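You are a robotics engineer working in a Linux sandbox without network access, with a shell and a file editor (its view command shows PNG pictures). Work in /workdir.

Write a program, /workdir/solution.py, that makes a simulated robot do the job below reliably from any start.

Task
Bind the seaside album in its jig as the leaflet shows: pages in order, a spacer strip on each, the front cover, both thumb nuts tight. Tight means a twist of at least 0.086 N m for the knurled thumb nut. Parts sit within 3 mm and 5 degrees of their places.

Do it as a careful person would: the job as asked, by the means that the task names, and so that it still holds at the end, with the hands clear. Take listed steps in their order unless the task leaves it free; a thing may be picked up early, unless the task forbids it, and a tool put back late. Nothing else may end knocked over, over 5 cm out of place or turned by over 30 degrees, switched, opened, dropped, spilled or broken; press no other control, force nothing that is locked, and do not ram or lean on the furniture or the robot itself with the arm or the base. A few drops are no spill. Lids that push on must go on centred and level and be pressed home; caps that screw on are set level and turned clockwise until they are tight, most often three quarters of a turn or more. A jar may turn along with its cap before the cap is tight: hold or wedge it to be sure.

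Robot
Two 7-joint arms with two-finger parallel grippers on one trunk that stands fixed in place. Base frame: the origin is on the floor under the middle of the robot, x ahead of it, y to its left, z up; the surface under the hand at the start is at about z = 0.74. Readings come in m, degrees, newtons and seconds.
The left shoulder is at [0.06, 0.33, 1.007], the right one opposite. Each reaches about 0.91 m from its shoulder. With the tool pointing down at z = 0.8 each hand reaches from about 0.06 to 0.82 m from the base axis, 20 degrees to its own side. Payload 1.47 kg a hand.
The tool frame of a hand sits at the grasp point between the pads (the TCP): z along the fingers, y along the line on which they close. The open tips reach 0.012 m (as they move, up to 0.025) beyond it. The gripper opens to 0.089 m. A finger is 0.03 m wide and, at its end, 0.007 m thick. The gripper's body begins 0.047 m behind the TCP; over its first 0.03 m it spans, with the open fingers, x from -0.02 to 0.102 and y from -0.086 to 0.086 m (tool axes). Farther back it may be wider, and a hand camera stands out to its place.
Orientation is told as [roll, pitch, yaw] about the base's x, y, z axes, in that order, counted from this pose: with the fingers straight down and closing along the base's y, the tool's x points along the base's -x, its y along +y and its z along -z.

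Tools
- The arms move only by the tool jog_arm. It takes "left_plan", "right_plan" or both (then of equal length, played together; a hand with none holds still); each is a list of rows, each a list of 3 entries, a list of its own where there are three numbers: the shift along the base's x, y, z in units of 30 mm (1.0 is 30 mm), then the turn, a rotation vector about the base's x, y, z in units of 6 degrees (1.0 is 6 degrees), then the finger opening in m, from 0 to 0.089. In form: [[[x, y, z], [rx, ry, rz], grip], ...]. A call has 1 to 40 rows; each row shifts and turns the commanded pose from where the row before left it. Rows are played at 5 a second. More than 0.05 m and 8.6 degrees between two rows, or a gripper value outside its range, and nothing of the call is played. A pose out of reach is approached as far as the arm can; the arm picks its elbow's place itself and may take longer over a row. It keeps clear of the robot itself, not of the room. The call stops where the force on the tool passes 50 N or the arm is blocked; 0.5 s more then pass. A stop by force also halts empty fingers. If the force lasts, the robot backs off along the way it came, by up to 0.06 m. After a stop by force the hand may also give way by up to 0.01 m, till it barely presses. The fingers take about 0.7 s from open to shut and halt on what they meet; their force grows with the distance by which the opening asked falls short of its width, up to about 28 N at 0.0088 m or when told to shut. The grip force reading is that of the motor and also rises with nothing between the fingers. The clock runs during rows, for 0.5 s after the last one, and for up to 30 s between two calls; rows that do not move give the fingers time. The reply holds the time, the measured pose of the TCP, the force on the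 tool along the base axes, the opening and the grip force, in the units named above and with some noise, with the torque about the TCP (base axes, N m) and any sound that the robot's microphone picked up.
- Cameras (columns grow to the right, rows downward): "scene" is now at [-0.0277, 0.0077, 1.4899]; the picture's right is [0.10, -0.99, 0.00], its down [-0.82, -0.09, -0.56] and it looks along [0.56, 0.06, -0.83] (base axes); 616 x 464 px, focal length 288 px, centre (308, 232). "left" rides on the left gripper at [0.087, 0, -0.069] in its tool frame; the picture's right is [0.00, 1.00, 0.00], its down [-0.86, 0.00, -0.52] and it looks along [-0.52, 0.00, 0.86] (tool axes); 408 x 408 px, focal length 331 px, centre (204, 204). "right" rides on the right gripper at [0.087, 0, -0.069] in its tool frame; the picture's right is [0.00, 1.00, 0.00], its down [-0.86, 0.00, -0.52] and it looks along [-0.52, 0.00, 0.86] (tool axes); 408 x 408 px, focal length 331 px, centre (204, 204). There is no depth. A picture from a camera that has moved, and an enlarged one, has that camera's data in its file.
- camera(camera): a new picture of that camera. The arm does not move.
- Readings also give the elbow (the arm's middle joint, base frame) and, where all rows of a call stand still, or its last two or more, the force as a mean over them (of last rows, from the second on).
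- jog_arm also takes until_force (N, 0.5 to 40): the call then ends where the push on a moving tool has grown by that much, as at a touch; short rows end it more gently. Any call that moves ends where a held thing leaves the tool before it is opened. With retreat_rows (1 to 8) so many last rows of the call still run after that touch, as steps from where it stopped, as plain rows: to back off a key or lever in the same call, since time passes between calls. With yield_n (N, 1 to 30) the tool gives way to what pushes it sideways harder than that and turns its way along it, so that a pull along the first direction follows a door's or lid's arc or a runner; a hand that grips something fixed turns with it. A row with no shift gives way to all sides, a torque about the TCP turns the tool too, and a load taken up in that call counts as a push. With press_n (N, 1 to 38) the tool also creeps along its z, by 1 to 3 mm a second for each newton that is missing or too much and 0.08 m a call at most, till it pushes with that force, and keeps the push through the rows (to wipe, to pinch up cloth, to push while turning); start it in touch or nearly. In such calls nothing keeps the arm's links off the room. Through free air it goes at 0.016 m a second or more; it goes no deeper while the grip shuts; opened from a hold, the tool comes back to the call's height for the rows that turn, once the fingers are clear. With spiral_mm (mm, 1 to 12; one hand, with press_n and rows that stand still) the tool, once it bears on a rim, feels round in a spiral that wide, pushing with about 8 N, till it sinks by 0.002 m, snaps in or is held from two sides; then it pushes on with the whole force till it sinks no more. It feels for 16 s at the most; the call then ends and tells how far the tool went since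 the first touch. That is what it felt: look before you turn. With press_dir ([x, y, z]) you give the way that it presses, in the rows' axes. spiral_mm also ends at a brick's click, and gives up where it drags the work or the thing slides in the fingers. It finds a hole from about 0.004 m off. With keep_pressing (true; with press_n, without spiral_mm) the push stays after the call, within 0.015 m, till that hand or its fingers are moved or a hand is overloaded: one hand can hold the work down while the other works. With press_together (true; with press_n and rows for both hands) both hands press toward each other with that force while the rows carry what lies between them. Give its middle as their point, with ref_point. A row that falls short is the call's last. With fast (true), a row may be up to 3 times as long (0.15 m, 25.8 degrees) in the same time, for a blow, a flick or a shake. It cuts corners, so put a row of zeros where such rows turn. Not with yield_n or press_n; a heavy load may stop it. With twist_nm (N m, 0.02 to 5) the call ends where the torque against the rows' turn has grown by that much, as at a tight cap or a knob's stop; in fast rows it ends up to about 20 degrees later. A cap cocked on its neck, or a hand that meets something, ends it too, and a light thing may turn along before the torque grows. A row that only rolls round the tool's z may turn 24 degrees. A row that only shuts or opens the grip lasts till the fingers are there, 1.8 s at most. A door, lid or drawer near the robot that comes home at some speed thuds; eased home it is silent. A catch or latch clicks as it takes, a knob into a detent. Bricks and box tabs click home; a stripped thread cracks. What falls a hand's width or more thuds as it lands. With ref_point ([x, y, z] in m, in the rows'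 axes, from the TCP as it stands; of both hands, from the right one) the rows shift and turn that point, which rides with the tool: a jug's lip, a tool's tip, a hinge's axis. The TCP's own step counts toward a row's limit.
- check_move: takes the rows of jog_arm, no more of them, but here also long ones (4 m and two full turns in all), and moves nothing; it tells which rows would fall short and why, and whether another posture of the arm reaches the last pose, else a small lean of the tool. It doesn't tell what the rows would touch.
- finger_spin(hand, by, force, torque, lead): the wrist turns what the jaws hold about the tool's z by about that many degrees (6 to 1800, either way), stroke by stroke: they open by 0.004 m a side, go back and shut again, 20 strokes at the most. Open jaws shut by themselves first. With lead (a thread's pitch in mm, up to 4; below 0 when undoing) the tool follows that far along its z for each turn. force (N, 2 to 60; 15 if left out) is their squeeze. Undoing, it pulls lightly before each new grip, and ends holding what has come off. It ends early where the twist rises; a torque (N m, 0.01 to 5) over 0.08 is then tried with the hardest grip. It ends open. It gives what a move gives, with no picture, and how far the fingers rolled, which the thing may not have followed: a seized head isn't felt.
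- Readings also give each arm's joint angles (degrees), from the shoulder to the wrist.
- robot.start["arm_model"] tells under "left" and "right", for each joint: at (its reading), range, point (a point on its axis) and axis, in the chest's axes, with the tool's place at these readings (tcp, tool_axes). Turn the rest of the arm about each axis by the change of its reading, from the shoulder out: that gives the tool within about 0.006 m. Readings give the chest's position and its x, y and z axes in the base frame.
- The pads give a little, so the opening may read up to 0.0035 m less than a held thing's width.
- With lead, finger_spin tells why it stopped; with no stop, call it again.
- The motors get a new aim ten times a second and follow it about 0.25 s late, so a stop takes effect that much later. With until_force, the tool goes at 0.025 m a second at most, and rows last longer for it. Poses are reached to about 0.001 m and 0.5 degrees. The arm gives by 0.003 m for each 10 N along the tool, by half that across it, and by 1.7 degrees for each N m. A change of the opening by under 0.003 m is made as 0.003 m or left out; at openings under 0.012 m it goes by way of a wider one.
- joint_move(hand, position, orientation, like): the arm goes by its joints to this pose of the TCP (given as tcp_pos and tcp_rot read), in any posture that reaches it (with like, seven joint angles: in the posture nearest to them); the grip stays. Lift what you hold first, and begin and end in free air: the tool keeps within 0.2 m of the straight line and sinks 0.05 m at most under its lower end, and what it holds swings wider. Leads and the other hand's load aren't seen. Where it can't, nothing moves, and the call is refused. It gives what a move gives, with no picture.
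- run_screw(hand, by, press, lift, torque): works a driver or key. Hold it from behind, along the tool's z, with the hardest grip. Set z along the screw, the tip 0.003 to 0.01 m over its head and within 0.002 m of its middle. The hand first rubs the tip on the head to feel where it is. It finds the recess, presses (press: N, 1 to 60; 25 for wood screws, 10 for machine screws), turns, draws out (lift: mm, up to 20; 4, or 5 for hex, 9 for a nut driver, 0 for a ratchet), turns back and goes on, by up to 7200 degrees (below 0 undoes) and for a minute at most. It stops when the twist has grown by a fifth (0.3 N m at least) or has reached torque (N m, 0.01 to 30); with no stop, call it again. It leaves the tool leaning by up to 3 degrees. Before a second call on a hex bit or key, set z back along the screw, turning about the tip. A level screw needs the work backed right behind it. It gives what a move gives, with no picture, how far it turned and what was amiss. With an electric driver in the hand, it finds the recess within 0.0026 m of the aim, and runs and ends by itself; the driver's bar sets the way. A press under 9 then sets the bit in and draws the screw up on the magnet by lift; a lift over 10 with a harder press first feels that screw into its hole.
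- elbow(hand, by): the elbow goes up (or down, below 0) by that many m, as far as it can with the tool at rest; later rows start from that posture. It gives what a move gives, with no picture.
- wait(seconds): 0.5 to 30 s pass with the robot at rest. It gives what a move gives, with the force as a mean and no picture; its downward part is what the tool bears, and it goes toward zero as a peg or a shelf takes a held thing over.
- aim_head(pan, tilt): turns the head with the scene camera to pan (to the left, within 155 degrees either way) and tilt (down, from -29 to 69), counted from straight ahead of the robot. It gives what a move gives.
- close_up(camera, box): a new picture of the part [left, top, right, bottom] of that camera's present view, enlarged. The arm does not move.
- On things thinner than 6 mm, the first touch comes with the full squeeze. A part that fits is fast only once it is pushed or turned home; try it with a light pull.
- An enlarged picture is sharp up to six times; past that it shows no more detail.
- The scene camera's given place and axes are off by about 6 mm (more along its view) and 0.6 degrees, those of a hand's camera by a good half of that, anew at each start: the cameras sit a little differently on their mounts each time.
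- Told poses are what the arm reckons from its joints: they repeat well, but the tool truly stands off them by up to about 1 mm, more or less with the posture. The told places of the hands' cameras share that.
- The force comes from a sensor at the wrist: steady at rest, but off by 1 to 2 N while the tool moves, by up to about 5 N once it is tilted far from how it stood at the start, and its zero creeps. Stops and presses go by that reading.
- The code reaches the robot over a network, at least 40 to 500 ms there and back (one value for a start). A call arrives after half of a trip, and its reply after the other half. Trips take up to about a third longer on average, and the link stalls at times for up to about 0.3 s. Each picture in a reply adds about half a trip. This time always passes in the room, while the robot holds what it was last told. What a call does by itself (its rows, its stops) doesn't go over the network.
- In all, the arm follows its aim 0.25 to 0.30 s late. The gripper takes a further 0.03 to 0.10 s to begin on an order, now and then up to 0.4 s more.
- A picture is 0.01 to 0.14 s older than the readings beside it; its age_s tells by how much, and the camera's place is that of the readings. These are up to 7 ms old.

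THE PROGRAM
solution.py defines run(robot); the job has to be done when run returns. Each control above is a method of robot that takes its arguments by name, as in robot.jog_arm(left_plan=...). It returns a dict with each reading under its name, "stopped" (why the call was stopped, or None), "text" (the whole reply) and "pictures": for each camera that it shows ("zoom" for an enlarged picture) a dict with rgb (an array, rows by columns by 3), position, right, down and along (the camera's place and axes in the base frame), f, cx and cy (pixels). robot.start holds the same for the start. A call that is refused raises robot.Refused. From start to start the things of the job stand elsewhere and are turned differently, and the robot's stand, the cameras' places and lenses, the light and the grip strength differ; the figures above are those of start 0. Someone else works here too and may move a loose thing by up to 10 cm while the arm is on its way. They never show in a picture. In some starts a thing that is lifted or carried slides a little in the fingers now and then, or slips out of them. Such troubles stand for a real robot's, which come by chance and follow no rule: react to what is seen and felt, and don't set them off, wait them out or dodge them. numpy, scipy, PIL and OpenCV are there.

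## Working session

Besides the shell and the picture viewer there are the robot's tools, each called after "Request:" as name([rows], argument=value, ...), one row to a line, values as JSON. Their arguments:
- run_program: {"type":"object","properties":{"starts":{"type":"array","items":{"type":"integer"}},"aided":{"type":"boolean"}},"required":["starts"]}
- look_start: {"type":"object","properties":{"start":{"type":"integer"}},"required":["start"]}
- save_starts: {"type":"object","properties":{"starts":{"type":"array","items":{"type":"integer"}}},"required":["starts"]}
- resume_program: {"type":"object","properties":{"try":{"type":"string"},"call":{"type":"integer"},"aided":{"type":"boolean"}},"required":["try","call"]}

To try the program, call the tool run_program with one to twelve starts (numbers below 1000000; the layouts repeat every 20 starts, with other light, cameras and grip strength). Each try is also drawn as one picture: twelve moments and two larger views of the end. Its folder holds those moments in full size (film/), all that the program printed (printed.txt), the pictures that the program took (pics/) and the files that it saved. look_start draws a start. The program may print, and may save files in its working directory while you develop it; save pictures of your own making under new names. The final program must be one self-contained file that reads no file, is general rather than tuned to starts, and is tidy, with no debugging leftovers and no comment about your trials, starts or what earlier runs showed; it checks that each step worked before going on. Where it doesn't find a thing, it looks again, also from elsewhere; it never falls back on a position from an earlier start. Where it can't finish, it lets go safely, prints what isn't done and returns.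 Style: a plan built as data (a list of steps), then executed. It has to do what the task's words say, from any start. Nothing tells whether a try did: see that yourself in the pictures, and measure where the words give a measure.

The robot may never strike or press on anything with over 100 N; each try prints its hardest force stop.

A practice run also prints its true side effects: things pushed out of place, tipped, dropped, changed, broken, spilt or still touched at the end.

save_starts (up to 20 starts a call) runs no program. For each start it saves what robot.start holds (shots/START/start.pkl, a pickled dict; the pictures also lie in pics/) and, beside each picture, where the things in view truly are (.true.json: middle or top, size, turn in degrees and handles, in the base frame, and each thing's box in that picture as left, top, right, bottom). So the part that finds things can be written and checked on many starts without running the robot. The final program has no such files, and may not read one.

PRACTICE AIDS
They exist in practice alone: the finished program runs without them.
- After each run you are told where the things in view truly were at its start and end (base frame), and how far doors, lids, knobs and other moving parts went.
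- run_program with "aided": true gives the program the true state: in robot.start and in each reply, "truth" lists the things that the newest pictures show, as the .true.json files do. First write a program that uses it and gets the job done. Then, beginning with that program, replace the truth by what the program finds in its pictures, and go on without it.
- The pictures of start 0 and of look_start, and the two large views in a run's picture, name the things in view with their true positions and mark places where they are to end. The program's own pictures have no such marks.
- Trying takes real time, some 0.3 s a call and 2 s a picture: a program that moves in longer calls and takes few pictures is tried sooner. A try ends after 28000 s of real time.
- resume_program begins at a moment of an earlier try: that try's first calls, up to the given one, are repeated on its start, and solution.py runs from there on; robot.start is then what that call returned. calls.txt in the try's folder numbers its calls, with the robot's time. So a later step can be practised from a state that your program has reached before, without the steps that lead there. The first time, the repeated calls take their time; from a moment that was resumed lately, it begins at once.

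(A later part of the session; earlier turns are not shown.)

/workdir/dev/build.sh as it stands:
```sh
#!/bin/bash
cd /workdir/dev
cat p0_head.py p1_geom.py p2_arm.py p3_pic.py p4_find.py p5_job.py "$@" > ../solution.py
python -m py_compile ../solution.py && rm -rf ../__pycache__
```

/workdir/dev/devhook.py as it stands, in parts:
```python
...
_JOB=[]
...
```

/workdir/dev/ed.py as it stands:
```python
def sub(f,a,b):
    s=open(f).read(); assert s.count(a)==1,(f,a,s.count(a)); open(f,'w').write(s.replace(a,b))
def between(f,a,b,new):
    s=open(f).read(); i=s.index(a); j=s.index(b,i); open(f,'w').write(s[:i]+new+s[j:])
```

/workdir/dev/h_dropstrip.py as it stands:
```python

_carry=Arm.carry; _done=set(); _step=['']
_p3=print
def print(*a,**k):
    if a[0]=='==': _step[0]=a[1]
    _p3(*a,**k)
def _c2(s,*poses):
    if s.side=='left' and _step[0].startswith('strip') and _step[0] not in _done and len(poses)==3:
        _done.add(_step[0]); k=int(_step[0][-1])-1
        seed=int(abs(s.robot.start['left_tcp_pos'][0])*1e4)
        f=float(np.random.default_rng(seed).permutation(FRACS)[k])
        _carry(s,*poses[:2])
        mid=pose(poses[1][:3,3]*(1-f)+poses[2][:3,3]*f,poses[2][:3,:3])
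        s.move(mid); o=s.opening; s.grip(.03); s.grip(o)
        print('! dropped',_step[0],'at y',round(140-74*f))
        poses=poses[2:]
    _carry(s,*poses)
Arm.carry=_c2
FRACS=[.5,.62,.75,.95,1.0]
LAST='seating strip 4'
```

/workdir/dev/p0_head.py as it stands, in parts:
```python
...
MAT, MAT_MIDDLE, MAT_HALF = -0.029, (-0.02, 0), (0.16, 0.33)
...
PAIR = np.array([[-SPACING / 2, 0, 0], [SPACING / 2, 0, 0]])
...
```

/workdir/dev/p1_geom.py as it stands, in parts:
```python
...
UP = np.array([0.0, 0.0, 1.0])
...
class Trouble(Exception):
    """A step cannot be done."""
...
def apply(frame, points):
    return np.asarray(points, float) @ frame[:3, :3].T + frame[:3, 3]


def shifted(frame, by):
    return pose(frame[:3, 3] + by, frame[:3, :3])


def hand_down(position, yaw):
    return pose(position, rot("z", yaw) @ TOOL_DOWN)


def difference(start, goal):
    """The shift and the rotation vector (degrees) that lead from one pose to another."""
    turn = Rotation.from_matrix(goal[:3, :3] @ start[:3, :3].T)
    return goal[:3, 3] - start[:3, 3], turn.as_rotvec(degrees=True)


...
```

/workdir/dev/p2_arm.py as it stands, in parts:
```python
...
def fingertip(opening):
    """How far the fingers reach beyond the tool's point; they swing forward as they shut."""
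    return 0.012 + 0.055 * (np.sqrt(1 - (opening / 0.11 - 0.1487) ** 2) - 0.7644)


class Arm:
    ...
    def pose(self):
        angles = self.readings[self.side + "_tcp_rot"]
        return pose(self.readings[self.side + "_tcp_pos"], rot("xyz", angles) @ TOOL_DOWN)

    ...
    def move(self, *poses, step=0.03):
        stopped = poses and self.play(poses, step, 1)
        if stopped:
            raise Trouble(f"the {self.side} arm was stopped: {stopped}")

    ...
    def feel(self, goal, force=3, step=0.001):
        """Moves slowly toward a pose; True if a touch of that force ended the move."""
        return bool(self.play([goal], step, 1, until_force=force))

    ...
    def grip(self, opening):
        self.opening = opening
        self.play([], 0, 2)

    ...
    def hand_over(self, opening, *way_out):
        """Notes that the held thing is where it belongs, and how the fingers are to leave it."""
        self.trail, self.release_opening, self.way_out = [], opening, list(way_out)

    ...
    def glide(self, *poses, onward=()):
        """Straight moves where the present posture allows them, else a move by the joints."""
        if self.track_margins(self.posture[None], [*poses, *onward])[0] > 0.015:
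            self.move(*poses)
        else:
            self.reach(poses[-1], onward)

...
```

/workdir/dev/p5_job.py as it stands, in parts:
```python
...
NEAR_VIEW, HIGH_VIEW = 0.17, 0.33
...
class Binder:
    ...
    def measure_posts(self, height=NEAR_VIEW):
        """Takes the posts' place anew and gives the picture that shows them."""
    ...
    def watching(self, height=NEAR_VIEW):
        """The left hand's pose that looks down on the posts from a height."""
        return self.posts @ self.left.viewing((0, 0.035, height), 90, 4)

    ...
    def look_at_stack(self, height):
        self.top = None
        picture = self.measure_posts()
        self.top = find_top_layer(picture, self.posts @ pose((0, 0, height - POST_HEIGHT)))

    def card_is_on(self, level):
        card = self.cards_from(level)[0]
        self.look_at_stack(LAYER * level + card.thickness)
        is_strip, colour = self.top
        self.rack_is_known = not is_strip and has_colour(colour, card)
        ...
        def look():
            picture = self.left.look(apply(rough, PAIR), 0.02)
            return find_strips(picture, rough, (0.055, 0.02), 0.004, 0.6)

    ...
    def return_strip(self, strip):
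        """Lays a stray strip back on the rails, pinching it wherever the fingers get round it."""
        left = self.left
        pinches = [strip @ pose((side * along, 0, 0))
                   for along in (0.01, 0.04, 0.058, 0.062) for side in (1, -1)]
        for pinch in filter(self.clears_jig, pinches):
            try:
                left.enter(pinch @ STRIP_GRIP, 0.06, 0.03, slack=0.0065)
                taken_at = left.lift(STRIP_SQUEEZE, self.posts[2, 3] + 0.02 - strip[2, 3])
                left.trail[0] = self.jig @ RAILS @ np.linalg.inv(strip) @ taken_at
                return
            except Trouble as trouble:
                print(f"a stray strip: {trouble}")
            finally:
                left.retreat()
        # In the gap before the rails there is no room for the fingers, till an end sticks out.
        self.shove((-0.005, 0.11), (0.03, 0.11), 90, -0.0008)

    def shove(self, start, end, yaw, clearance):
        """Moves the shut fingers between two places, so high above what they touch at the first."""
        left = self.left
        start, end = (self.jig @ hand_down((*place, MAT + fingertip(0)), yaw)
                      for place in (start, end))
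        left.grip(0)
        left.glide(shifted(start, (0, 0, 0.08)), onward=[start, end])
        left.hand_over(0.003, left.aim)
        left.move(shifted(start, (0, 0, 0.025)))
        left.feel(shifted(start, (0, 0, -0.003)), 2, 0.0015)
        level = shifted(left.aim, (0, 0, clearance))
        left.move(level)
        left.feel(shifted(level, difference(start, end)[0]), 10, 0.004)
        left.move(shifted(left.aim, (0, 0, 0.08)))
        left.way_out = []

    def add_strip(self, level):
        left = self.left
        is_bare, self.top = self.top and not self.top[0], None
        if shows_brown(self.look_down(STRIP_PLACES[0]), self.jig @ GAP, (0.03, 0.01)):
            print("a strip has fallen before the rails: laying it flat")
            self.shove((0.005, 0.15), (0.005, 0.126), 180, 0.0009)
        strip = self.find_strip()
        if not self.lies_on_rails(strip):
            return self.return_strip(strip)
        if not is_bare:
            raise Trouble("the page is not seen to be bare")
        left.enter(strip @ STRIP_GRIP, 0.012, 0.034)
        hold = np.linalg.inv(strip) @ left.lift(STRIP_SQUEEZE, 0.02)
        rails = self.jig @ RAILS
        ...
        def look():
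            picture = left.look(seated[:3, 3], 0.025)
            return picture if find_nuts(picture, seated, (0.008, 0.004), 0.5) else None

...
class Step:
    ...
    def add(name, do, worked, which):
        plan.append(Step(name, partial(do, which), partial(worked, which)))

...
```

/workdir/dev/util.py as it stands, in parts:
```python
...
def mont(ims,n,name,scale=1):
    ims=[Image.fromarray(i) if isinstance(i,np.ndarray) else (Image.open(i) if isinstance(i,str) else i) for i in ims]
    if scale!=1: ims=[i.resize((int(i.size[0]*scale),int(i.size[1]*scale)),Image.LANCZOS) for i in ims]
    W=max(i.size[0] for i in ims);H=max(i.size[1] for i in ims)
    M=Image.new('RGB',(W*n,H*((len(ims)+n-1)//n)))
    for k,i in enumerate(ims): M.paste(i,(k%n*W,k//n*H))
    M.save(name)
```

Request:
run_program(starts=[4010,4005])

```text
start 4010: the program ran to its end; ended at 433 s after 255 calls; force stops 0; side effects: none; picture: runs/049_start4010/film.png
truly, at the start (base frame, m): whale album page middle [0.65, -0.19, 0.825], turned 90.0 degrees; spacer strip middle [0.67, 0.17, 0.762], turned -90.0 degrees; seahorse album page middle [0.65, -0.102, 0.825], turned 90.0 degrees; spacer strip middle [0.67, 0.222, 0.762], turned -90.0 degrees; octopus album page middle [0.65, -0.234, 0.825], turned 90.0 degrees; spacer strip middle [0.67, 0.274, 0.762], turned -90.0 degrees; compass album page middle [0.65, -0.146, 0.825], turned 90.0 degrees; spacer strip middle [0.67, 0.326, 0.762], turned -90.0 degrees; album front cover middle [0.65, -0.279, 0.828], turned 90.0 degrees; knurled thumb nut middle [0.563, 0.184, 0.755], turned -48.0 degrees; knurled thumb nut middle [0.545, 0.27, 0.755], turned 90.0 degrees; album back cover middle [0.65, 0.03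, 0.792], turned -90.0 degrees; album project board middle [0.63, 0.03, 0.76], turned -90.0 degrees
truly, at the end (base frame, m): whale album page middle [0.648, 0.03, 0.781], turned -91.0 degrees; spacer strip middle [0.65, 0.137, 0.75], turned -92.0 degrees; seahorse album page middle [0.65, -0.101, 0.825], turned 90.0 degrees; spacer strip middle [0.67, 0.222, 0.762], turned -90.0 degrees; octopus album page middle [0.65, -0.233, 0.825], turned 90.0 degrees; spacer strip middle [0.67, 0.274, 0.762], turned -90.0 degrees; compass album page middle [0.65, -0.145, 0.825], turned 90.0 degrees; spacer strip middle [0.67, 0.326, 0.762], turned -90.0 degrees; album front cover middle [0.65, -0.281, 0.828], turned -3.0 degrees; knurled thumb nut middle [0.563, 0.184, 0.755], turned -48.0 degrees; knurled thumb nut middle [0.545, 0.27, 0.755], turned 90.0 degrees; cotton cloth middle [0.798, 0.569, 0.759], its own corners [[0.869, 0.681, 0.755], [0.773, 0.645, 0.741], [0.664, 0.637, 0.741], [0.844, 0.463, 0.741]], 31% lying open; album back cover middle [0.649, 0.03, 0.792], turned -90.0 degrees; album project board middle [0.63, 0.03, 0.76], turned -90.0 degrees
! dropped strip 1 at y 70
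strip 1: the part has left the fingers
a strip has fallen before the rails: laying it flat
a strip has fallen before the rails: laying it flat
a strip has fallen before the rails: laying it flat
a strip has fallen before the rails: laying it flat
a strip has fallen before the rails: laying it flat
a strip has fallen before the rails: laying it flat
a strip has fallen before the rails: laying it flat
Not done: strip 1, seating strip 1, page 2, seating page 2, strip 2, seating strip 2, page 3, seating page 3, strip 3, seating strip 3, page 4, seating page 4, strip 4, seating strip 4
cpu 12.9

start 4005: the program ran to its end; ended at 1066 s after 556 calls; force stops 0; side effects: none; picture: runs/049_start4005/film.png
truly, at the start (base frame, m): whale album page middle [0.4, -0.24, 0.825], turned 90.0 degrees; spacer strip middle [0.42, 0.12, 0.762], turned -90.0 degrees; seahorse album page middle [0.4, -0.152, 0.825], turned 90.0 degrees; spacer strip middle [0.42, 0.172, 0.762], turned -90.0 degrees; octopus album page middle [0.4, -0.284, 0.825], turned 90.0 degrees; spacer strip middle [0.42, 0.224, 0.762], turned -90.0 degrees; compass album page middle [0.4, -0.196, 0.825], turned 90.0 degrees; spacer strip middle [0.42, 0.276, 0.762], turned -90.0 degrees; album front cover middle [0.4, -0.331, 0.828], turned -3.0 degrees; knurled thumb nut middle [0.295, 0.14, 0.755], turned 90.0 degrees; knurled thumb nut middle [0.294, 0.212, 0.755], turned -166.0 degrees; album back cover middle [0.4, -0.02, 0.792], turned -90.0 degrees; album leaflet middle [0.659, -0.06, 0.873], turned -88.0 degrees; album project board middle [0.38, -0.02, 0.76], turned -90.0 degrees
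truly, at the end (base frame, m): whale album page middle [0.399, -0.021, 0.78], turned -90.0 degrees; spacer strip middle [0.399, 0.046, 0.781], turned -90.0 degrees; seahorse album page middle [0.399, -0.02, 0.785], turned -91.0 degrees; spacer strip middle [0.399, 0.046, 0.786], turned -90.0 degrees; octopus album page middle [0.399, -0.02, 0.79], turned -89.0 degrees; spacer strip middle [0.408, 0.088, 0.75], turned 90.0 degrees; compass album page middle [0.4, -0.195, 0.825], turned 90.0 degrees; spacer strip middle [0.42, 0.276, 0.762], turned -90.0 degrees; album front cover middle [0.4, -0.331, 0.828], turned -2.0 degrees; knurled thumb nut middle [0.295, 0.14, 0.755], turned 90.0 degrees; knurled thumb nut middle [0.294, 0.212, 0.755], turned -166.0 degrees; cotton cloth middle [0.548, 0.519, 0.759], its own corners [[0.619, 0.631, 0.755], [0.523, 0.595, 0.741], [0.414, 0.587, 0.741], [0.594, 0.413, 0.741]], 31% lying open; album back cover middle [0.4, -0.02, 0.792], turned -90.0 degrees; album project board middle [0.38, -0.02, 0.76], turned -90.0 degrees
! rubbing 0.01660000000000006
! dropped strip 1 at y 103
strip 1: the part has left the fingers
a strip has fallen before the rails: laying it flat
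a strip has fallen before the rails: laying it flat
a strip has fallen before the rails: laying it flat
a strip has fallen before the rails: laying it flat
a strip has fallen before the rails: laying it flat
a stray strip: the fingers do not go round the part
! firmer 0.001350061509603706
! dropped strip 2 at y 66
strip 2: the part has left the fingers
! dropped strip 3 at y 84
strip 3: the part has left the fingers
a strip has fallen before the rails: laying it flat
a strip has fallen before the rails: laying it flat
a strip has fallen before the rails: laying it flat
a strip has fallen before the rails: laying it flat
a strip has fallen before the rails: laying it flat
a strip has fallen before the rails: laying it flat
a strip has fallen before the rails: laying it flat
Not done: strip 3, seating strip 3, page 4, seating page 4, strip 4, seating strip 4
cpu 25.8
```

```bash
cd /workdir/dev; for r in 049_start4010 049_start4005; do echo $r; grep -B2 "until_force': 10" ../runs/$r/log.txt | grep "r=\[[^]]*, \(8\|9\)[0-9]\.[0-9]\]" | sed -E 's/ q=\[[^]]*\]//; s/, /,/g' | cut -c1-170 | head -9; grep "strip at" ../runs/$r/log.txt; done
```

```text
049_start4010
104 jog_a l t=173.5 p=[0.6435,0.1414,0.7764] r=[-0.2,0.2,89.8] F=[-0.2,-0.4,0.6] T=[0.07,-0.01,0.0] w=0.0 g=22.4 {'until_force': 2} STOP stopped in row 17 (left hand): to
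105 jog_a l t=174.5 p=[0.6435,0.1414,0.7764] r=[-0.2,0.2,89.8] F=[-0.6,-0.1,2.5] T=[0.07,0.01,0.0] w=0.0 g=22.1   
106 jog_a l t=175.6 p=[0.6461,0.1414,0.7763] r=[-0.2,0.2,89.8] F=[-0.4,0.4,1.1] T=[0.01,-0.02,-0.01] w=0.0 g=15.6 {'until_force': 10} STOP stopped in row 3 (left hand): t
128 jog_a l t=214.3 p=[0.6436,0.1405,0.7763] r=[-0.1,0.0,90.0] F=[-0.2,-0.1,0.5] T=[0.02,-0.04,0.0] w=0.0 g=23.0 {'until_force': 2} STOP stopped in row 17 (left hand): to
129 jog_a l t=215.3 p=[0.6436,0.1404,0.7763] r=[-0.1,0.0,90.0] F=[-0.7,0.1,2.4] T=[0.03,-0.02,0.0] w=0.0 g=22.1   
130 jog_a l t=217.7 p=[0.6724,0.141,0.7764] r=[-0.2,0.0,90.1] F=[1.3,-0.5,3.2] T=[0.0,-0.06,-0.01] w=0.0 g=22.3 {'until_force': 10} STOP stopped in row 9 (left hand): tou
152 jog_a l t=256.2 p=[0.6449,0.1412,0.7763] r=[0.1,0.0,90.1] F=[0.2,0.1,0.7] T=[-0.01,0.01,0.0] w=0.0 g=22.6 {'until_force': 2} STOP stopped in row 18 (left hand): touch
153 jog_a l t=257.2 p=[0.6449,0.1412,0.7763] r=[0.1,0.0,90.1] F=[-0.7,0.4,2.6] T=[0.01,0.0,-0.01] w=0.0 g=22.4   
154 jog_a l t=259.3 p=[0.6671,0.1417,0.7762] r=[0.1,0.0,90.1] F=[-1.5,1.0,3.8] T=[0.01,0.01,-0.02] w=0.0 g=22.1 {'until_force': 10} STOP stopped in row 8 (left hand): tou
>> strip at [0.67   0.1715 0.7635] [0.6697 0.1715 0.7639] 0.011642393009896203
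>> strip at [0.6483 0.1386 0.7516] [0.6483 0.1387 0.7518] -2.217027187342889
>> strip at [0.6485 0.1384 0.7521] [0.6482 0.1386 0.7518] -2.242860652519882
>> strip at [0.6485 0.1384 0.752 ] [0.6483 0.1384 0.7518] -2.2378478117843374
>> strip at [0.6489 0.1384 0.7519] [0.6487 0.1384 0.7517] -2.238009858006596
>> strip at [0.649  0.1383 0.7515] [0.6487 0.1386 0.7518] -2.182067813288146
>> strip at [0.6492 0.1383 0.7518] [0.649  0.1386 0.7515] -2.205283451430012
>> strip at [0.6495 0.1383 0.7519] [0.6492 0.1385 0.7518] -2.139875459231474
049_start4005
111 jog_a l t=218.9 p=[0.3968,0.0912,0.776] r=[0.0,0.1,89.9] F=[-0.2,-0.3,0.5] T=[0.05,-0.04,0.0] w=0.0 g=22.1 {'until_force': 2} STOP stopped in row 17 (left hand): touc
112 jog_a l t=220.1 p=[0.3968,0.0913,0.7759] r=[0.0,0.1,89.9] F=[-1.2,0.4,3.1] T=[0.06,-0.03,0.0] w=0.0 g=22.1   
113 jog_a l t=221.4 p=[0.3989,0.0908,0.7758] r=[0.0,0.1,89.9] F=[-1.8,0.9,4.3] T=[0.01,0.01,0.0] w=0.0 g=22.2 {'until_force': 10} STOP stopped in row 3 (left hand): touch
135 jog_a l t=264.0 p=[0.3967,0.0919,0.7757] r=[0.2,0.0,89.6] F=[-0.4,0.0,0.6] T=[0.05,-0.06,0.01] w=0.0 g=22.3 {'until_force': 2} STOP stopped in row 17 (left hand): tou
136 jog_a l t=265.2 p=[0.3968,0.0918,0.7757] r=[0.2,0.1,89.7] F=[-1.2,0.5,2.9] T=[0.04,-0.05,0.0] w=0.0 g=21.7   
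137 jog_a l t=267.6 p=[0.4216,0.0907,0.7758] r=[0.1,0.1,89.7] F=[1.0,0.0,2.5] T=[-0.01,-0.11,-0.01] w=0.0 g=20.9 {'until_force': 10} STOP stopped in row 8 (left hand): to
159 jog_a l t=310.1 p=[0.3973,0.0917,0.7759] r=[-0.3,0.1,89.7] F=[0.0,-0.2,0.6] T=[0.01,-0.04,0.0] w=0.0 g=20.6 {'until_force': 2} STOP stopped in row 18 (left hand): tou
160 jog_a l t=311.3 p=[0.3973,0.0917,0.7758] r=[-0.2,0.1,89.7] F=[-0.9,0.4,2.8] T=[0.03,-0.03,-0.01] w=0.0 g=22.1   
161 jog_a l t=312.8 p=[0.4007,0.0914,0.7757] r=[-0.2,0.1,89.7] F=[-0.9,0.6,1.3] T=[0.01,-0.04,0.0] w=0.0 g=20.6 {'until_force': 10} STOP stopped in row 3 (left hand): tou
>> strip at [0.4219 0.1218 0.7632] [0.421  0.1215 0.7631] -0.214145808280811
>> strip at [0.4103 0.084  0.7501] [0.4097 0.0837 0.7506] -1.6225949137067817
>> strip at [0.4102 0.0841 0.7501] [0.4096 0.0834 0.7507] -1.6359801935446343
>> strip at [0.41   0.084  0.7501] [0.4096 0.0837 0.7507] -1.6848423172970912
>> strip at [0.4102 0.084  0.7498] [0.4099 0.0836 0.7505] -1.7333183376204704
>> strip at [0.3601 0.0821 0.7499] [0.3597 0.0816 0.7505] -2.7421107389153634
>> strip at [0.4236 0.1226 0.7628] [0.4228 0.1223 0.7627] 0.24731788499934715
>> strip at [0.4219 0.1737 0.7632] [0.4208 0.1734 0.7627] -0.2564031930398711
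>> strip at [0.4222 0.226  0.7638] [0.4211 0.2251 0.7632] -0.20962834262937466
>> strip at [0.4094 0.0898 0.751 ] [0.4082 0.089  0.751 ] -0.34786589405258483
>> strip at [0.4088 0.0898 0.7498] [0.4083 0.0895 0.7507] -0.3808094954838546
>> strip at [0.4087 0.0898 0.7502] [0.4084 0.0894 0.7505] -0.4153043653480393
>> strip at [0.4093 0.0901 0.7505] [0.4086 0.0893 0.7504] -0.4082830554944174
>> strip at [0.4091 0.0898 0.7498] [0.4087 0.0894 0.7508] -0.4323954998243109
>> strip at [0.4091 0.0893 0.7503] [0.4087 0.089  0.7506] -0.1773757207573537
>> strip at [0.4095 0.0891 0.7502] [0.4088 0.0889 0.7505] -0.1674814486992076
```

```bash
cd /workdir/dev; python3 - <<E
from ed import *
sub('p5_job.py','''self.shove((-0.005, 0.11), (0.03, 0.11), 90, -0.0008)''','''self.shove((-0.074, 0.11), (-0.03, 0.11), 115, 0.07)''')
sub('p5_job.py','''self.shove((0.005, 0.15), (0.005, 0.126), 180, 0.0009)''','''self.shove((0.005, 0.15), (0.005, 0.126), 180, 0)''')
between('p5_job.py','    def shove(self','    def add_strip','''    def shove(self, start, end, yaw, opening):
        """Skims slowly over the mat, with one finger's pad going from one place to another."""
        left, from_tip = self.left, pose((0, -opening / 2, -fingertip(opening)))
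        start, end = (self.jig @ hand_down((*place, MAT), yaw) @ from_tip for place in (start, end))
        left.grip(opening)
        left.glide(shifted(start, (0, 0, 0.08)), onward=[start, end])
        left.hand_over(opening + 0.003, left.aim)
        left.move(shifted(start, (0, 0, 0.025)))
        left.feel(shifted(start, (0, 0, -0.003)), 2, 0.0015)
        left.feel(shifted(left.aim, difference(start, end)[0] + 0.0003 * UP), 10, 0.001)
        left.move(shifted(left.aim, (0, 0, 0.08)))
        left.way_out = []

''')
E
./build.sh devhook.py h_dropstrip.py
```

```text
(no output)
```

Request:
run_program(starts=[4010,4005])

```text
start 4010: the program ran to its end; ended at 1057 s after 602 calls; force stops 0; side effects: none; picture: runs/050_start4010/film.png
truly, at the start (base frame, m): whale album page middle [0.65, -0.19, 0.825], turned 90.0 degrees; spacer strip middle [0.67, 0.17, 0.762], turned -90.0 degrees; seahorse album page middle [0.65, -0.102, 0.825], turned 90.0 degrees; spacer strip middle [0.67, 0.222, 0.762], turned -90.0 degrees; octopus album page middle [0.65, -0.234, 0.825], turned 90.0 degrees; spacer strip middle [0.67, 0.274, 0.762], turned -90.0 degrees; compass album page middle [0.65, -0.146, 0.825], turned 90.0 degrees; spacer strip middle [0.67, 0.326, 0.762], turned -90.0 degrees; album front cover middle [0.65, -0.279, 0.828], turned 90.0 degrees; knurled thumb nut middle [0.563, 0.184, 0.755], turned -48.0 degrees; knurled thumb nut middle [0.545, 0.27, 0.755], turned 90.0 degrees; album back cover middle [0.65, 0.03, 0.792], turned -90.0 degrees; album project board middle [0.63, 0.03, 0.76], turned -90.0 degrees
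truly, at the end (base frame, m): whale album page middle [0.648, 0.03, 0.78], turned -91.0 degrees; spacer strip middle [0.65, 0.097, 0.781], turned 90.0 degrees; seahorse album page middle [0.649, 0.03, 0.785], turned -91.0 degrees; spacer strip middle [0.65, 0.096, 0.786], turned -89.0 degrees; octopus album page middle [0.649, 0.03, 0.79], turned -90.0 degrees; spacer strip middle [0.65, 0.096, 0.791], turned 90.0 degrees; compass album page middle [0.649, 0.029, 0.794], turned -90.0 degrees; spacer strip middle [0.649, 0.096, 0.796], turned -90.0 degrees; album front cover middle [0.65, -0.281, 0.828], turned -1.0 degrees; knurled thumb nut middle [0.563, 0.184, 0.755], turned -48.0 degrees; knurled thumb nut middle [0.545, 0.27, 0.755], turned 90.0 degrees; album back cover middle [0.65, 0.03, 0.792], turned -90.0 degrees; album project board middle [0.63, 0.03, 0.76], turned -90.0 degrees; album leaflet middle [0.911, 0.02, 0.873], turned -90.0 degrees
! dropped strip 1 at y 70
strip 1: the part has left the fingers
a strip has fallen before the rails: laying it flat
a strip has fallen before the rails: laying it flat
a strip has fallen before the rails: laying it flat
a strip has fallen before the rails: laying it flat
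a strip has fallen before the rails: laying it flat
! dropped strip 2 at y 103
strip 2: the part has left the fingers
a strip has fallen before the rails: laying it flat
a strip has fallen before the rails: laying it flat
! firmer 0.0002254709817335332
! dropped strip 3 at y 84
strip 3: the part has left the fingers
a strip has fallen before the rails: laying it flat
a strip has fallen before the rails: laying it flat
! dropped strip 4 at y 66
strip 4: the part has left the fingers
The album is bound; its nuts bore twists of 0.000 and 0.000 N m.
cpu 23.6

start 4005: the program ran to its end; ended at 602 s after 363 calls; force stops 0; side effects: none; picture: runs/050_start4005/film.png
truly, at the start (base frame, m): whale album page middle [0.4, -0.24, 0.825], turned 90.0 degrees; spacer strip middle [0.42, 0.12, 0.762], turned -90.0 degrees; seahorse album page middle [0.4, -0.152, 0.825], turned 90.0 degrees; spacer strip middle [0.42, 0.172, 0.762], turned -90.0 degrees; octopus album page middle [0.4, -0.284, 0.825], turned 90.0 degrees; spacer strip middle [0.42, 0.224, 0.762], turned -90.0 degrees; compass album page middle [0.4, -0.196, 0.825], turned 90.0 degrees; spacer strip middle [0.42, 0.276, 0.762], turned -90.0 degrees; album front cover middle [0.4, -0.331, 0.828], turned -3.0 degrees; knurled thumb nut middle [0.295, 0.14, 0.755], turned 90.0 degrees; knurled thumb nut middle [0.294, 0.212, 0.755], turned -166.0 degrees; album back cover middle [0.4, -0.02, 0.792], turned -90.0 degrees; album leaflet middle [0.659, -0.06, 0.873], turned -88.0 degrees; album project board middle [0.38, -0.02, 0.76], turned -90.0 degrees
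truly, at the end (base frame, m): whale album page middle [0.4, -0.02, 0.78], turned -91.0 degrees; spacer strip middle [0.401, 0.046, 0.781], turned -90.0 degrees; seahorse album page middle [0.4, -0.02, 0.8], turned -91.0 degrees; spacer strip middle [0.42, 0.172, 0.762], turned -90.0 degrees; octopus album page middle [0.4, -0.283, 0.825], turned 90.0 degrees; spacer strip middle [0.42, 0.224, 0.762], turned -90.0 degrees; compass album page middle [0.4, -0.195, 0.825], turned 90.0 degrees; spacer strip middle [0.42, 0.276, 0.762], turned -90.0 degrees; album front cover middle [0.4, -0.331, 0.828], turned -2.0 degrees; knurled thumb nut middle [0.295, 0.14, 0.755], turned 90.0 degrees; knurled thumb nut middle [0.294, 0.212, 0.755], turned -166.0 degrees; cotton cloth middle [0.548, 0.519, 0.759], its own corners [[0.619, 0.631, 0.755], [0.523, 0.595, 0.741], [0.414, 0.587, 0.741], [0.594, 0.413, 0.741]], 31% lying open; album back cover middle [0.4, -0.02, 0.792], turned -90.0 degrees; album project board middle [0.38, -0.02, 0.76], turned -90.0 degrees
! firmer 0.0024176680633724024
! rubbing 0.01980000000000004
! dropped strip 1 at y 103
strip 1: the part has left the fingers
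a strip has fallen before the rails: laying it flat
a strip has fallen before the rails: laying it flat
page 2: the posts' tips do not show
page 2: the cards are not seen in the rack
page 2: the posts' tips do not show
page 2: the cards are not seen in the rack
page 2: the posts' tips do not show
page 2: the cards are not seen in the rack
page 2: the posts' tips do not show
page 2: the cards are not seen in the rack
page 2: the posts' tips do not show
page 2: the cards are not seen in the rack
page 2: the posts' tips do not show
page 2: the cards are not seen in the rack
page 2: the posts' tips do not show
page 2: the cards are not seen in the rack
page 2: the posts' tips do not show
Not done: page 2, seating page 2, strip 2, seating strip 2, page 3, seating page 3, strip 3, seating strip 3, page 4, seating page 4, strip 4, seating strip 4
cpu 22.6
```

```bash
cd /workdir/dev; grep -n "== page 2" ../runs/050_start4005/log.txt | head -3; awk '/== page 2/{c++} c==1' ../runs/050_start4005/log.txt | sed -E 's/ q=\[[^]]*\]//; s/, /,/g' | cut -c1-200 | tail -42; cat util.py | head -40
```

```text
241:>> == page 2 189
283:>> == page 2 224
311:>> == page 2 245
>> == page 2 189
190 jog_a l t=375.8 p=[0.4017,0.1133,1.0338] r=[0.0,35.0,89.7] F=[-0.2,0.0,0.2] T=[0.04,-0.03,0.01] w=0.0876 g=0.1   
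191 close_up left [154,141,248,235]
>> posts [ 1.0822 -1.0406  0.8151 -0.9535]
192 joint r t=378.1 p=[0.3241,-0.1516,0.9463] r=[-0.3,-24.0,0.1] F=[-0.6,0.6,0.8] T=[-0.06,-0.05,-0.02] w=0.0148 g=0.1 dq=4   
193 joint r t=379.2 p=[0.324,-0.1519,0.9463] r=[-0.1,-23.9,0.0] F=[-0.6,0.5,0.8] T=[-0.04,-0.05,-0.01] w=0.0148 g=0.2 dq=5   
194 jog_a r t=380.4 p=[0.324,-0.1519,0.9463] r=[-0.1,-23.9,0.1] F=[-0.6,0.5,0.8] T=[-0.04,-0.05,-0.02] w=0.018 g=0.1   
195 jog_a r t=382.2 p=[0.3244,-0.151,0.8471] r=[-0.1,-23.9,0.1] F=[-0.4,0.5,0.7] T=[-0.05,-0.03,-0.02] w=0.018 g=0.1   
196 jog_a r t=386.0 p=[0.3396,-0.1526,0.8105] r=[-0.1,-23.9,0.1] F=[-0.6,0.5,0.7] T=[-0.04,-0.06,-0.01] w=0.018 g=0.1 {'until_force': 3.5}  
197 jog_a r t=387.3 p=[0.3395,-0.1533,0.8106] r=[-0.3,-23.9,0.1] F=[-0.5,-1.2,1.3] T=[-0.13,-0.12,0.0] w=0.0044 g=26.5   
198 jog_a r t=389.1 p=[0.3394,-0.1532,0.8253] r=[-0.2,-23.9,0.1] F=[-0.7,-0.6,0.3] T=[-0.11,-0.03,-0.02] w=0.0044 g=26.6 {'until_force': 15}  
199 jog_a r t=392.3 p=[0.3392,-0.1533,1.0812] r=[-0.1,-23.9,0.0] F=[-0.5,0.5,0.2] T=[-0.04,-0.02,-0.02] w=0.0044 g=26.3   
200 jog_a r t=395.3 p=[0.3413,-0.0168,0.985] r=[78.4,-5.1,-23.8] F=[-0.6,1.3,0.1] T=[-0.08,-0.03,-0.12] w=0.0048 g=26.2   
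201 close_up left [86,8,309,231]
>> card [ 0.0012  0.0009 -0.0011] [-0.0003 -0.0496 -0.2209] to posts [ 0.0012 -0.013   0.162 ] [-12.6575   0.0372  -0.4306]
202 jog_a r t=397.9 p=[0.3404,-0.0043,0.8638] r=[78.3,-5.0,-23.8] F=[-0.4,1.5,0.2] T=[-0.1,0.0,-0.11] w=0.0048 g=26.2   
203 close_up left [135,116,263,244]
>> card [0.0006 0.0001 0.0001] [-0.0002 -0.0121 -0.0535] to posts [ 0.0009 -0.0004  0.0407] [-12.7089   0.1631  -0.4795]
204 jog_a r t=399.6 p=[0.3398,-0.0044,0.8387] r=[78.2,-4.9,-23.4] F=[-0.7,1.5,0.2] T=[-0.1,-0.02,-0.14] w=0.0048 g=26.4   
205 jog_a r t=400.8 p=[0.3401,-0.0044,0.8399] r=[78.2,-4.9,-23.4] F=[-0.8,1.5,0.1] T=[-0.09,-0.04,-0.16] w=0.0048 g=25.7   
206 close_up left [141,125,259,243]
>> card [ 0.0002 -0.0006 -0.0004] [-0.0001 -0.0071 -0.0313] to posts [ 0.0005 -0.0007  0.0163] [-12.7612   0.2468  -0.1071]
207 jog_a r t=402.7 p=[0.3397,-0.0043,0.8312] r=[78.2,-4.9,-23.4] F=[-0.8,1.3,0.2] T=[-0.09,-0.01,-0.14] w=0.0048 g=26.4   
208 close_up left [143,127,258,242]
>> card [-0.0001  0.0002  0.0006] [0.0001 0.0054 0.0237] to posts [-0.     -0.0005  0.0081] [-12.7612   0.2495  -0.0829]
209 jog_a r t=404.4 p=[0.3395,-0.0031,0.8283] r=[78.2,-4.9,-23.4] F=[-0.8,1.4,0.2] T=[-0.08,-0.03,-0.14] w=0.0048 g=26.9   
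210 jog_a r t=405.5 p=[0.3404,-0.0044,0.8282] r=[78.2,-4.9,-23.4] F=[-0.8,1.3,0.2] T=[-0.09,-0.03,-0.15] w=0.0048 g=26.4   
211 jog_a r t=406.7 p=[0.3392,-0.003,0.8283] r=[78.2,-4.9,-23.4] F=[-0.7,1.3,0.3] T=[-0.1,-0.02,-0.14] w=0.0048 g=26.5   
212 jog_a r t=410.5 p=[0.3397,-0.0046,0.8157] r=[78.3,-5.0,-23.5] F=[-0.7,1.2,0.8] T=[-0.04,-0.1,-0.13] w=0.0048 g=25.9 {'until_force': 3}  
213 jog_a r t=412.1 p=[0.3395,-0.0051,0.8157] r=[78.3,-5.0,-23.5] F=[-0.8,1.2,0.7] T=[-0.1,-0.04,-0.14] w=0.0148 g=0.1   
214 jog_a r t=414.2 p=[0.3097,-0.021,0.8147] r=[78.3,-5.0,-23.5] F=[-0.6,1.1,0.7] T=[-0.1,-0.05,-0.11] w=0.0148 g=0.1   
215 jog_a r t=418.0 p=[0.34,-0.1524,0.9903] r=[0.1,-24.0,-0.2] F=[-0.5,0.4,0.7] T=[-0.03,-0.04,-0.01] w=0.0148 g=0.0   
216 jog_a l t=420.2 p=[0.4026,0.1117,0.8747] r=[0.0,35.0,89.8] F=[0.0,-0.1,0.5] T=[0.06,-0.02,0.0] w=0.0876 g=0.1   
217 close_up left [108,61,293,246]
218 close_up left [58,11,342,295]
219 jog_a l t=422.4 p=[0.423,0.1316,0.8842] r=[0.0,34.9,89.8] F=[-0.1,0.2,0.2] T=[0.01,-0.02,0.0] w=0.0876 g=0.1   
220 close_up left [153,33,325,205]
221 close_up left [107,0,370,263]
222 jog_a l t=424.8 p=[0.3824,0.1314,0.8941] r=[0.0,35.0,89.8] F=[0.2,0.0,0.2] T=[0.03,0.01,-0.03] w=0.0876 g=0.1   
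223 close_up left [82,44,245,207]
224 close_up left [39,1,289,251]
>> page 2: the posts' tips do not show
import json, pickle, numpy as np, cv2
from PIL import Image, ImageDraw
def loadpic(path):
    path=path.replace('.png','').replace('.json','')
    p=json.load(open(path+'.json'))
    for k in ('position','right','down','along'): p[k]=np.array(p[k])
    p['rgb']=np.array(Image.open(path+'.png').convert('RGB'))
    return p
def start(i): return pickle.load(open(f'/workdir/shots/{i}/start.pkl','rb'))
def truth(i):
    th={}
    for c in ['scene','left','right']:
        for t in json.load(open(f'/workdir/shots/{i}/pics/000_{c}.true.json'))['things']:
            th[(t['name'],tuple(t['centre']))]=t
    return list(th.values())
def jig(i): return np.array([t for t in truth(i) if t['name']=='album back cover'][0]['centre'][:2])
def ray(p,u,v): return p['along']+(u-p['cx'])/p['f']*p['right']+(v-p['cy'])/p['f']*p['down']
def onz(p,u,v,z):
    d=ray(p,u,v); return p['position']+d*(z-p['position'][2])/d[2]
def proj(p,X):
    d=np.asarray(X,float)-p['position']; w=d@p['along']
    return np.stack([p['cx']+p['f']*(d@p['right'])/w,p['cy']+p['f']*(d@p['down'])/w],-1)
def ortho(p,z,x0,x1,y0,y1,res):
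    xs=np.arange(x1,x0,-res); ys=np.arange(y1,y0,-res)
    X,Y=np.meshgrid(xs,ys,indexing='ij')
    uv=proj(p,np.stack([X,Y,np.full_like(X,z)],-1)).astype(np.float32)-0.5
    return cv2.remap(p['rgb'],uv[...,0],uv[...,1],cv2.INTER_LINEAR)
def mont(ims,n,name,scale=1):
    ims=[Image.fromarray(i) if isinstance(i,np.ndarray) else (Image.open(i) if isinstance(i,str) else i) for i in ims]
    if scale!=1: ims=[i.resize((int(i.size[0]*scale),int(i.size[1]*scale)),Image.LANCZOS) for i in ims]
    W=max(i.size[0] for i in ims);H=max(i.size[1] for i in ims)
    M=Image.new('RGB',(W*n,H*((len(ims)+n-1)//n)))
    for k,i in enumerate(ims): M.paste(i,(k%n*W,k//n*H))
    M.save(name)
```

```bash
cd /workdir/dev; python3 - <<E
from util import *
d='/workdir/runs/050_start4005/'
mont([d+f'p{n}.png' for n in (208,217,220,223)],2,'/workdir/view/a.png',1.2)
E
```

```text
(no output)
```

View /workdir/view/a.png

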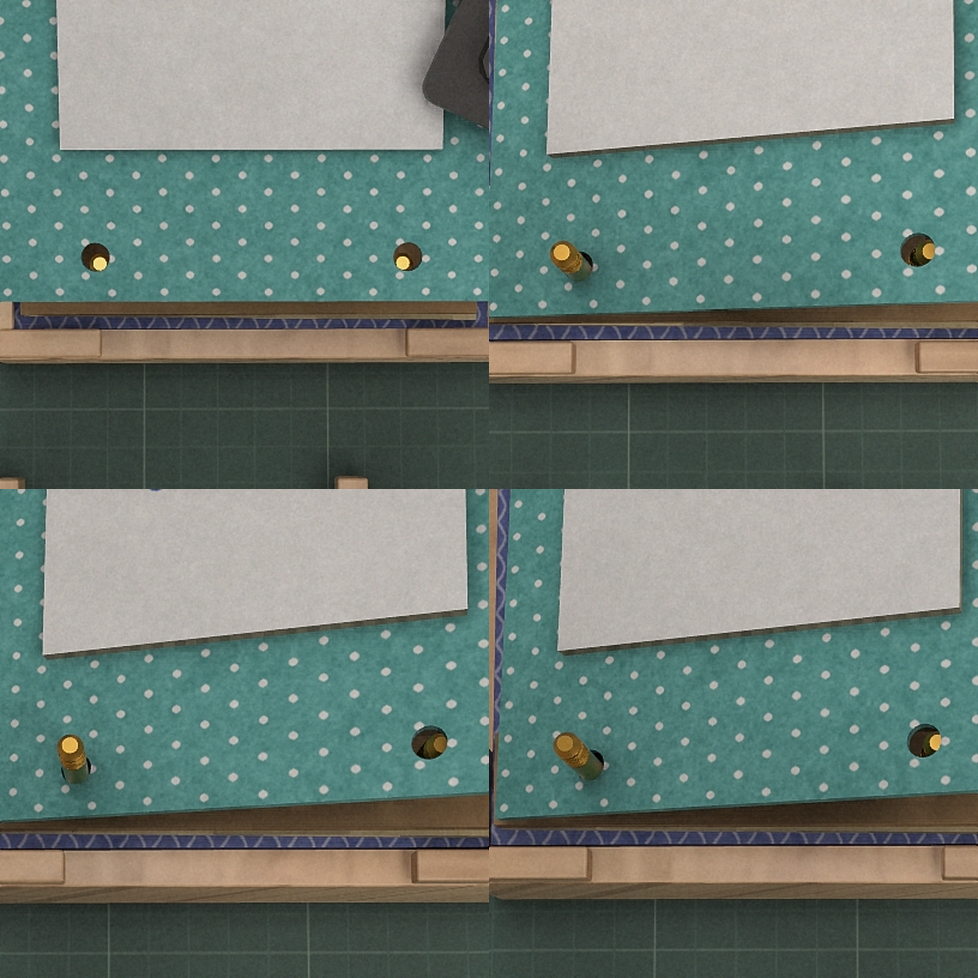

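```bash
cd /workdir/runs; for b in 033 034 035 036 039 040 041 042 043 044 045 046 047 048 049 050; do for d in ${b}_start*; do [ -f $d/log.txt ] && awk -v d=$d '/^>> == /{s=$3" "$4" "$5} /== seating (page|the front)/{n++} /rubbing/{r=r" ["s" "substr($4,1,6)"]"} END{print d, n+0, r}' $d/log.txt; done; done 2>/dev/null | cut -c1-200
```

```text
033_start3004 5  [seating page 1 0.0183] [seating the front 0.0027]
033_start3006 0 
034_start3006 1 
034_start3010 1 
035_start3006 0 
035_start3010 5  [seating page 1 0.0187] [seating the front 0.0041]
036_start3004 5  [seating the front 0.0029]
036_start3007 5  [seating page 1 0.0175]
036_start3015 5  [seating the front 0.0030]
036_start3018 5 
036_start4000 5  [seating page 1 0.0182] [seating the front 0.0030]
036_start4001 5  [seating the front 0.0027]
036_start4002 5 
036_start4003 4 
036_start4005 5  [seating the front 0.0026]
036_start4009 5  [seating page 1 0.0186] [seating the front 0.0039]
036_start4011 5  [seating page 1 0.0177] [seating the front 0.0031]
036_start4013 5  [seating strip 4 0.0069] [seating the front 0.0028]
039_start3007 5  [seating strip 4 0.0062] [seating the front 0.0021]
039_start4003 5  [seating the front 0.0030]
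039_start4005 5  [seating page 1 0.0171] [seating the front 0.0028]
040_start3007 5  [seating the front 0.0022]
040_start4003 5  [seating page 1 0.0204] [seating the front 0.0027]
040_start4005 5  [seating the front 0.0029]
041_start4005 2 
041_start4010 1 
042_start4005 3 
042_start4010 1 
043_start4010 0 
044_start4010 0 
045_start4005 3 
045_start4010 1 
046_start4005 1 
046_start4010 1  [seating page 1 0.0182]
047_start4005 1 
047_start4010 1  [seating page 1 0.0203]
048_start4005 1 
048_start4010 1  [seating page 1 0.0181]
049_start4005 3  [seating page 1 0.0166]
049_start4010 1 
050_start4005 1  [seating page 1 0.0198]
050_start4010 4 
```

```bash
cd /workdir/dev; cat h_depth.py; grep -l "depth" ../runs/*/printed.txt 2>/dev/null | head; grep -h "depth" ../runs/*/printed.txt | head -20; cat e12.py | head -40
```

```text
_D={'whale page':-.0065,'seahorse page':-.005,'octopus page':-.004,'compass page':-.003,'front cover':-.003}
_cg=card_grip
def card_grip(card):
    g=_cg(card); g[0,3]=_D[card.name]-card.width/2
    if card is not COVER: g[2,3]+=.0015
    return g
_lift=Arm.lift
def _l2(s,opening,height):
    r=_lift(s,opening,height)
    if s.side=='right': print('! width',s.width)
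    return r
Arm.lift=_l2
LAST='seating the front cover'

def make_plan(job):
    def go():
        left=job.left; J=np.linalg.inv(job.jig)
        def where():
            s=job.find_strip(); l=J@s; print('! strip',(l[:3,3]*1e3).round(1),round(heading(l[:3,0]),1)); return l
        for name,pitch,clear,kw in (('flat0',0,0,{}),('toe',-10,0,{}),('heel',10,0,{}),('press',0,0,{'press_n':1.5})):
            l=where()
            if l[0,3]<-.05: break
            start=job.jig@pose((l[0,3]+.057+.022,.106,MAT),rot('y',pitch))@hand_down((0,0,fingertip(0)),180)
            left.grip(0); left.glide(shifted(start,(0,0,.07)),onward=[start]); left.move(shifted(start,(0,0,.015)))
            left.feel(shifted(start,(0,0,-.004)),3); out=[]
            for k in range(3):
                left.play([shifted(left.aim,-.011*job.jig[:3,0])],.003,2,**(kw or {'until_force':8}))
                out.append(((apply(J,left.pose[:3,3])*1e3).round(1).tolist(),left.readings['left_wrist_force']))
            print('!',name,out); left.move(shifted(left.aim,(0,0,.08)))
        where()
    return [Step('x',go,lambda:True)]
```

```bash
cd /workdir/dev; for r in 050_start4010 050_start4005; do echo $r; grep "until_force': 10\|strip at\|stray" ../runs/$r/log.txt | sed -E 's/ q=\[[^]]*\]//; s/, /,/g; s/ T=[^ ]*//' | cut -c1-150 | head -48; done
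```

```text
050_start4010
>> strip at [0.6698 0.1713 0.7639] [0.6697 0.1717 0.764 ] 0.014377915477989094
95 jog_a l t=158.8 p=[0.6543,0.1562,0.7736] r=[-0.3,0.1,-179.8] F=[0.0,-0.1,0.2] w=0.0 g=23.0 {'until_force': 10}  
>> strip at [0.6477 0.1396 0.7523] [0.6478 0.1397 0.7519] 3.392377083824818
106 jog_a l t=181.3 p=[0.6251,0.1546,0.7681] r=[0.4,-0.3,114.9] F=[-2.9,-0.4,2.1] w=0.07 g=1.9 {'until_force': 10} STOP stopped in row 25 (left hand):
117 jog_a l t=204.2 p=[0.6554,0.1558,0.7732] r=[-0.3,0.3,-179.8] F=[-0.4,-0.1,0.1] w=0.0 g=15.6 {'until_force': 10}  
>> strip at [0.6549 0.1393 0.7515] [0.6549 0.1397 0.7519] 3.6542123358883702
128 jog_a l t=226.6 p=[0.6253,0.1547,0.7676] r=[0.2,-0.1,114.8] F=[-3.1,-0.1,2.3] w=0.0703 g=0.7 {'until_force': 10} STOP stopped in row 25 (left hand
139 jog_a l t=249.4 p=[0.6546,0.1565,0.7733] r=[-0.2,0.1,-179.7] F=[0.0,-0.1,0.2] w=0.0 g=21.5 {'until_force': 10}  
>> strip at [0.6548 0.1396 0.7522] [0.6547 0.14   0.7519] 3.428270310942237
150 jog_a l t=271.4 p=[0.6253,0.1549,0.7675] r=[0.1,-0.1,115.0] F=[-2.6,0.0,1.6] w=0.0708 g=1.7 {'until_force': 10} STOP stopped in row 23 (left hand)
161 jog_a l t=294.3 p=[0.6543,0.1568,0.7732] r=[-0.3,0.1,-179.8] F=[0.1,0.1,0.2] w=0.0 g=22.3 {'until_force': 10}  
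>> strip at [0.6545 0.1337 0.752 ] [0.6546 0.1338 0.7521] -2.6318640371147026
172 jog_a l t=319.4 p=[0.6471,0.1555,0.7679] r=[0.1,0.1,115.2] F=[0.2,-0.2,0.4] w=0.07 g=0.1 {'until_force': 10}  
173 jog_a l t=321.2 p=[0.6524,0.1556,0.7678] r=[0.2,0.1,115.2] F=[0.2,0.3,0.3] w=0.07 g=0.1 {'until_force': 10}  
184 jog_a l t=344.2 p=[0.6551,0.156,0.7734] r=[0.0,0.1,180.0] F=[0.2,-0.2,0.3] w=0.0 g=22.3 {'until_force': 10}  
>> strip at [0.6837 0.1357 0.7517] [0.6838 0.1356 0.7521] 0.8936988621415244
>> strip at [0.6693 0.1718 0.7637] [0.669  0.1723 0.7639] 0.0666282914075904
>> strip at [0.6698 0.2236 0.7636] [0.6698 0.2235 0.7639] 0.038298463564547615
307 jog_a l t=550.6 p=[0.6534,0.1557,0.7734] r=[0.3,0.0,-179.8] F=[0.5,0.6,0.0] w=0.0 g=22.6 {'until_force': 10}  
>> strip at [0.6588 0.1361 0.7515] [0.6587 0.1365 0.7519] 0.8874321119744201
318 jog_a l t=576.1 p=[0.6464,0.1564,0.7676] r=[0.1,0.0,115.2] F=[0.3,0.4,0.2] w=0.0703 g=0.1 {'until_force': 10}  
319 jog_a l t=577.9 p=[0.6524,0.1554,0.7677] r=[0.1,0.0,115.2] F=[0.4,0.2,0.1] w=0.0703 g=0.1 {'until_force': 10}  
330 jog_a l t=601.2 p=[0.6546,0.1573,0.7737] r=[-0.1,-0.1,-179.6] F=[0.3,0.6,0.2] w=0.0 g=20.8 {'until_force': 10}  
>> strip at [0.6833 0.1375 0.7519] [0.6833 0.1378 0.7519] 3.089482492715714
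>> strip at [0.6693 0.171  0.7638] [0.6693 0.1709 0.7639] 0.5009449015109856
>> strip at [0.6698 0.2755 0.7636] [0.6696 0.2755 0.7643] 0.019008858791104
453 jog_a l t=806.6 p=[0.6547,0.1565,0.7733] r=[-0.2,0.1,-180.0] F=[0.3,0.7,0.1] w=0.0 g=22.3 {'until_force': 10}  
>> strip at [0.6531 0.1375 0.752 ] [0.6534 0.1376 0.752 ] -2.444444062573479
464 jog_a l t=831.4 p=[0.6471,0.1555,0.768] r=[-0.1,-0.1,115.0] F=[0.4,0.6,0.1] w=0.0697 g=0.0 {'until_force': 10}  
465 jog_a l t=833.2 p=[0.6517,0.1556,0.7677] r=[0.0,-0.1,115.0] F=[0.0,0.4,0.4] w=0.0697 g=0.2 {'until_force': 10}  
476 jog_a l t=856.3 p=[0.6545,0.1559,0.7734] r=[0.1,0.0,-179.7] F=[0.2,0.4,0.2] w=0.0 g=22.9 {'until_force': 10}  
>> strip at [0.6826 0.1395 0.7519] [0.6827 0.1396 0.752 ] 0.00751302708454835
>> strip at [0.6693 0.1715 0.7641] [0.6692 0.1718 0.7639] 0.09298183631322553
>> strip at [0.6697 0.3276 0.7639] [0.6696 0.3279 0.7639] 0.008337511663600767
050_start4005
>> strip at [0.4222 0.1218 0.7631] [0.421  0.121  0.7628] -0.17220662590461538
111 jog_a l t=213.6 p=[0.4063,0.1055,0.773] r=[-0.1,-0.1,179.7] F=[-0.1,-0.2,0.0] w=0.0 g=16.4 {'until_force': 10}  
>> strip at [0.4101 0.0846 0.7493] [0.4092 0.0845 0.7504] -0.07757004268965911
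122 jog_a l t=241.3 p=[0.3995,0.1063,0.7674] r=[0.0,0.0,114.5] F=[-0.2,0.0,0.1] w=0.0696 g=0.0 {'until_force': 10}  
123 jog_a l t=243.2 p=[0.4046,0.1056,0.7676] r=[0.0,0.0,114.5] F=[-0.2,0.0,0.0] w=0.0696 g=0.0 {'until_force': 10}  
134 jog_a l t=268.2 p=[0.4064,0.1056,0.7729] r=[0.0,-0.3,179.3] F=[-0.2,0.0,0.2] w=0.0 g=23.0 {'until_force': 10}  
>> strip at [0.4377 0.0865 0.7505] [0.4365 0.0863 0.7501] 3.6122392074865997
>> strip at [0.4225 0.1206 0.7625] [0.4216 0.1202 0.7625] 0.06572921912162386
```

```bash
cd /workdir/dev; python3 - <<E
from ed import *
sub('p5_job.py','''            print("a strip has fallen before the rails: laying it flat")
            self.shove((0.005, 0.15), (0.005, 0.126), 180, 0)''','''            print("a strip has fallen before the rails: pushing it clear of them")
            self.shove((0.005, 0.15), (0.005, 0.123), 180, 0)''')
sub('p5_job.py','''        picture = self.measure_posts()
        self.top =''','''        try:
            picture = self.measure_posts()
        except Trouble:
            # A layer that hangs on a post can hide its tip.
            self.left.glide(self.watching())
            picture = self.left.look(apply(self.posts, PAIR), 0.011)
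        self.top =''')
E
cat > h_dropnut.py <<'E'

_carry3=Arm.carry; _done3=set()
def _c3(s,*poses):
    if s.side=='left' and _step[0].startswith('screwing') and _step[0] not in _done3:
        _done3.add(_step[0]); seed=int(abs(s.robot.start['left_tcp_pos'][0])*1e4)
        f=float(np.random.default_rng(seed).permutation([0.05,.35,.6,.9])[len(_done3)])
        s.move(pose(s.aim[:3,3]*(1-f)+poses[0][:3,3]*f,poses[0][:3,:3])); o=s.opening; s.grip(.03); s.grip(o)
        print('! dropped',_step[0],apply(np.linalg.inv(_JOB[0].jig),s.pose[:3,3]))
    _carry3(s,*poses)
Arm.carry=_c3
_mp=Binder.measure_posts
def _mp2(s,height=NEAR_VIEW):
    if _step[0]=='page 2' and height==NEAR_VIEW: print('! no tips'); raise Trouble('test')
    return _mp(s,height)
Binder.measure_posts=_mp2
del LAST
_done.update(['strip 1','strip 2'])
E
./build.sh devhook.py h_dropstrip.py h_dropnut.py
```

```text
(no output)
```

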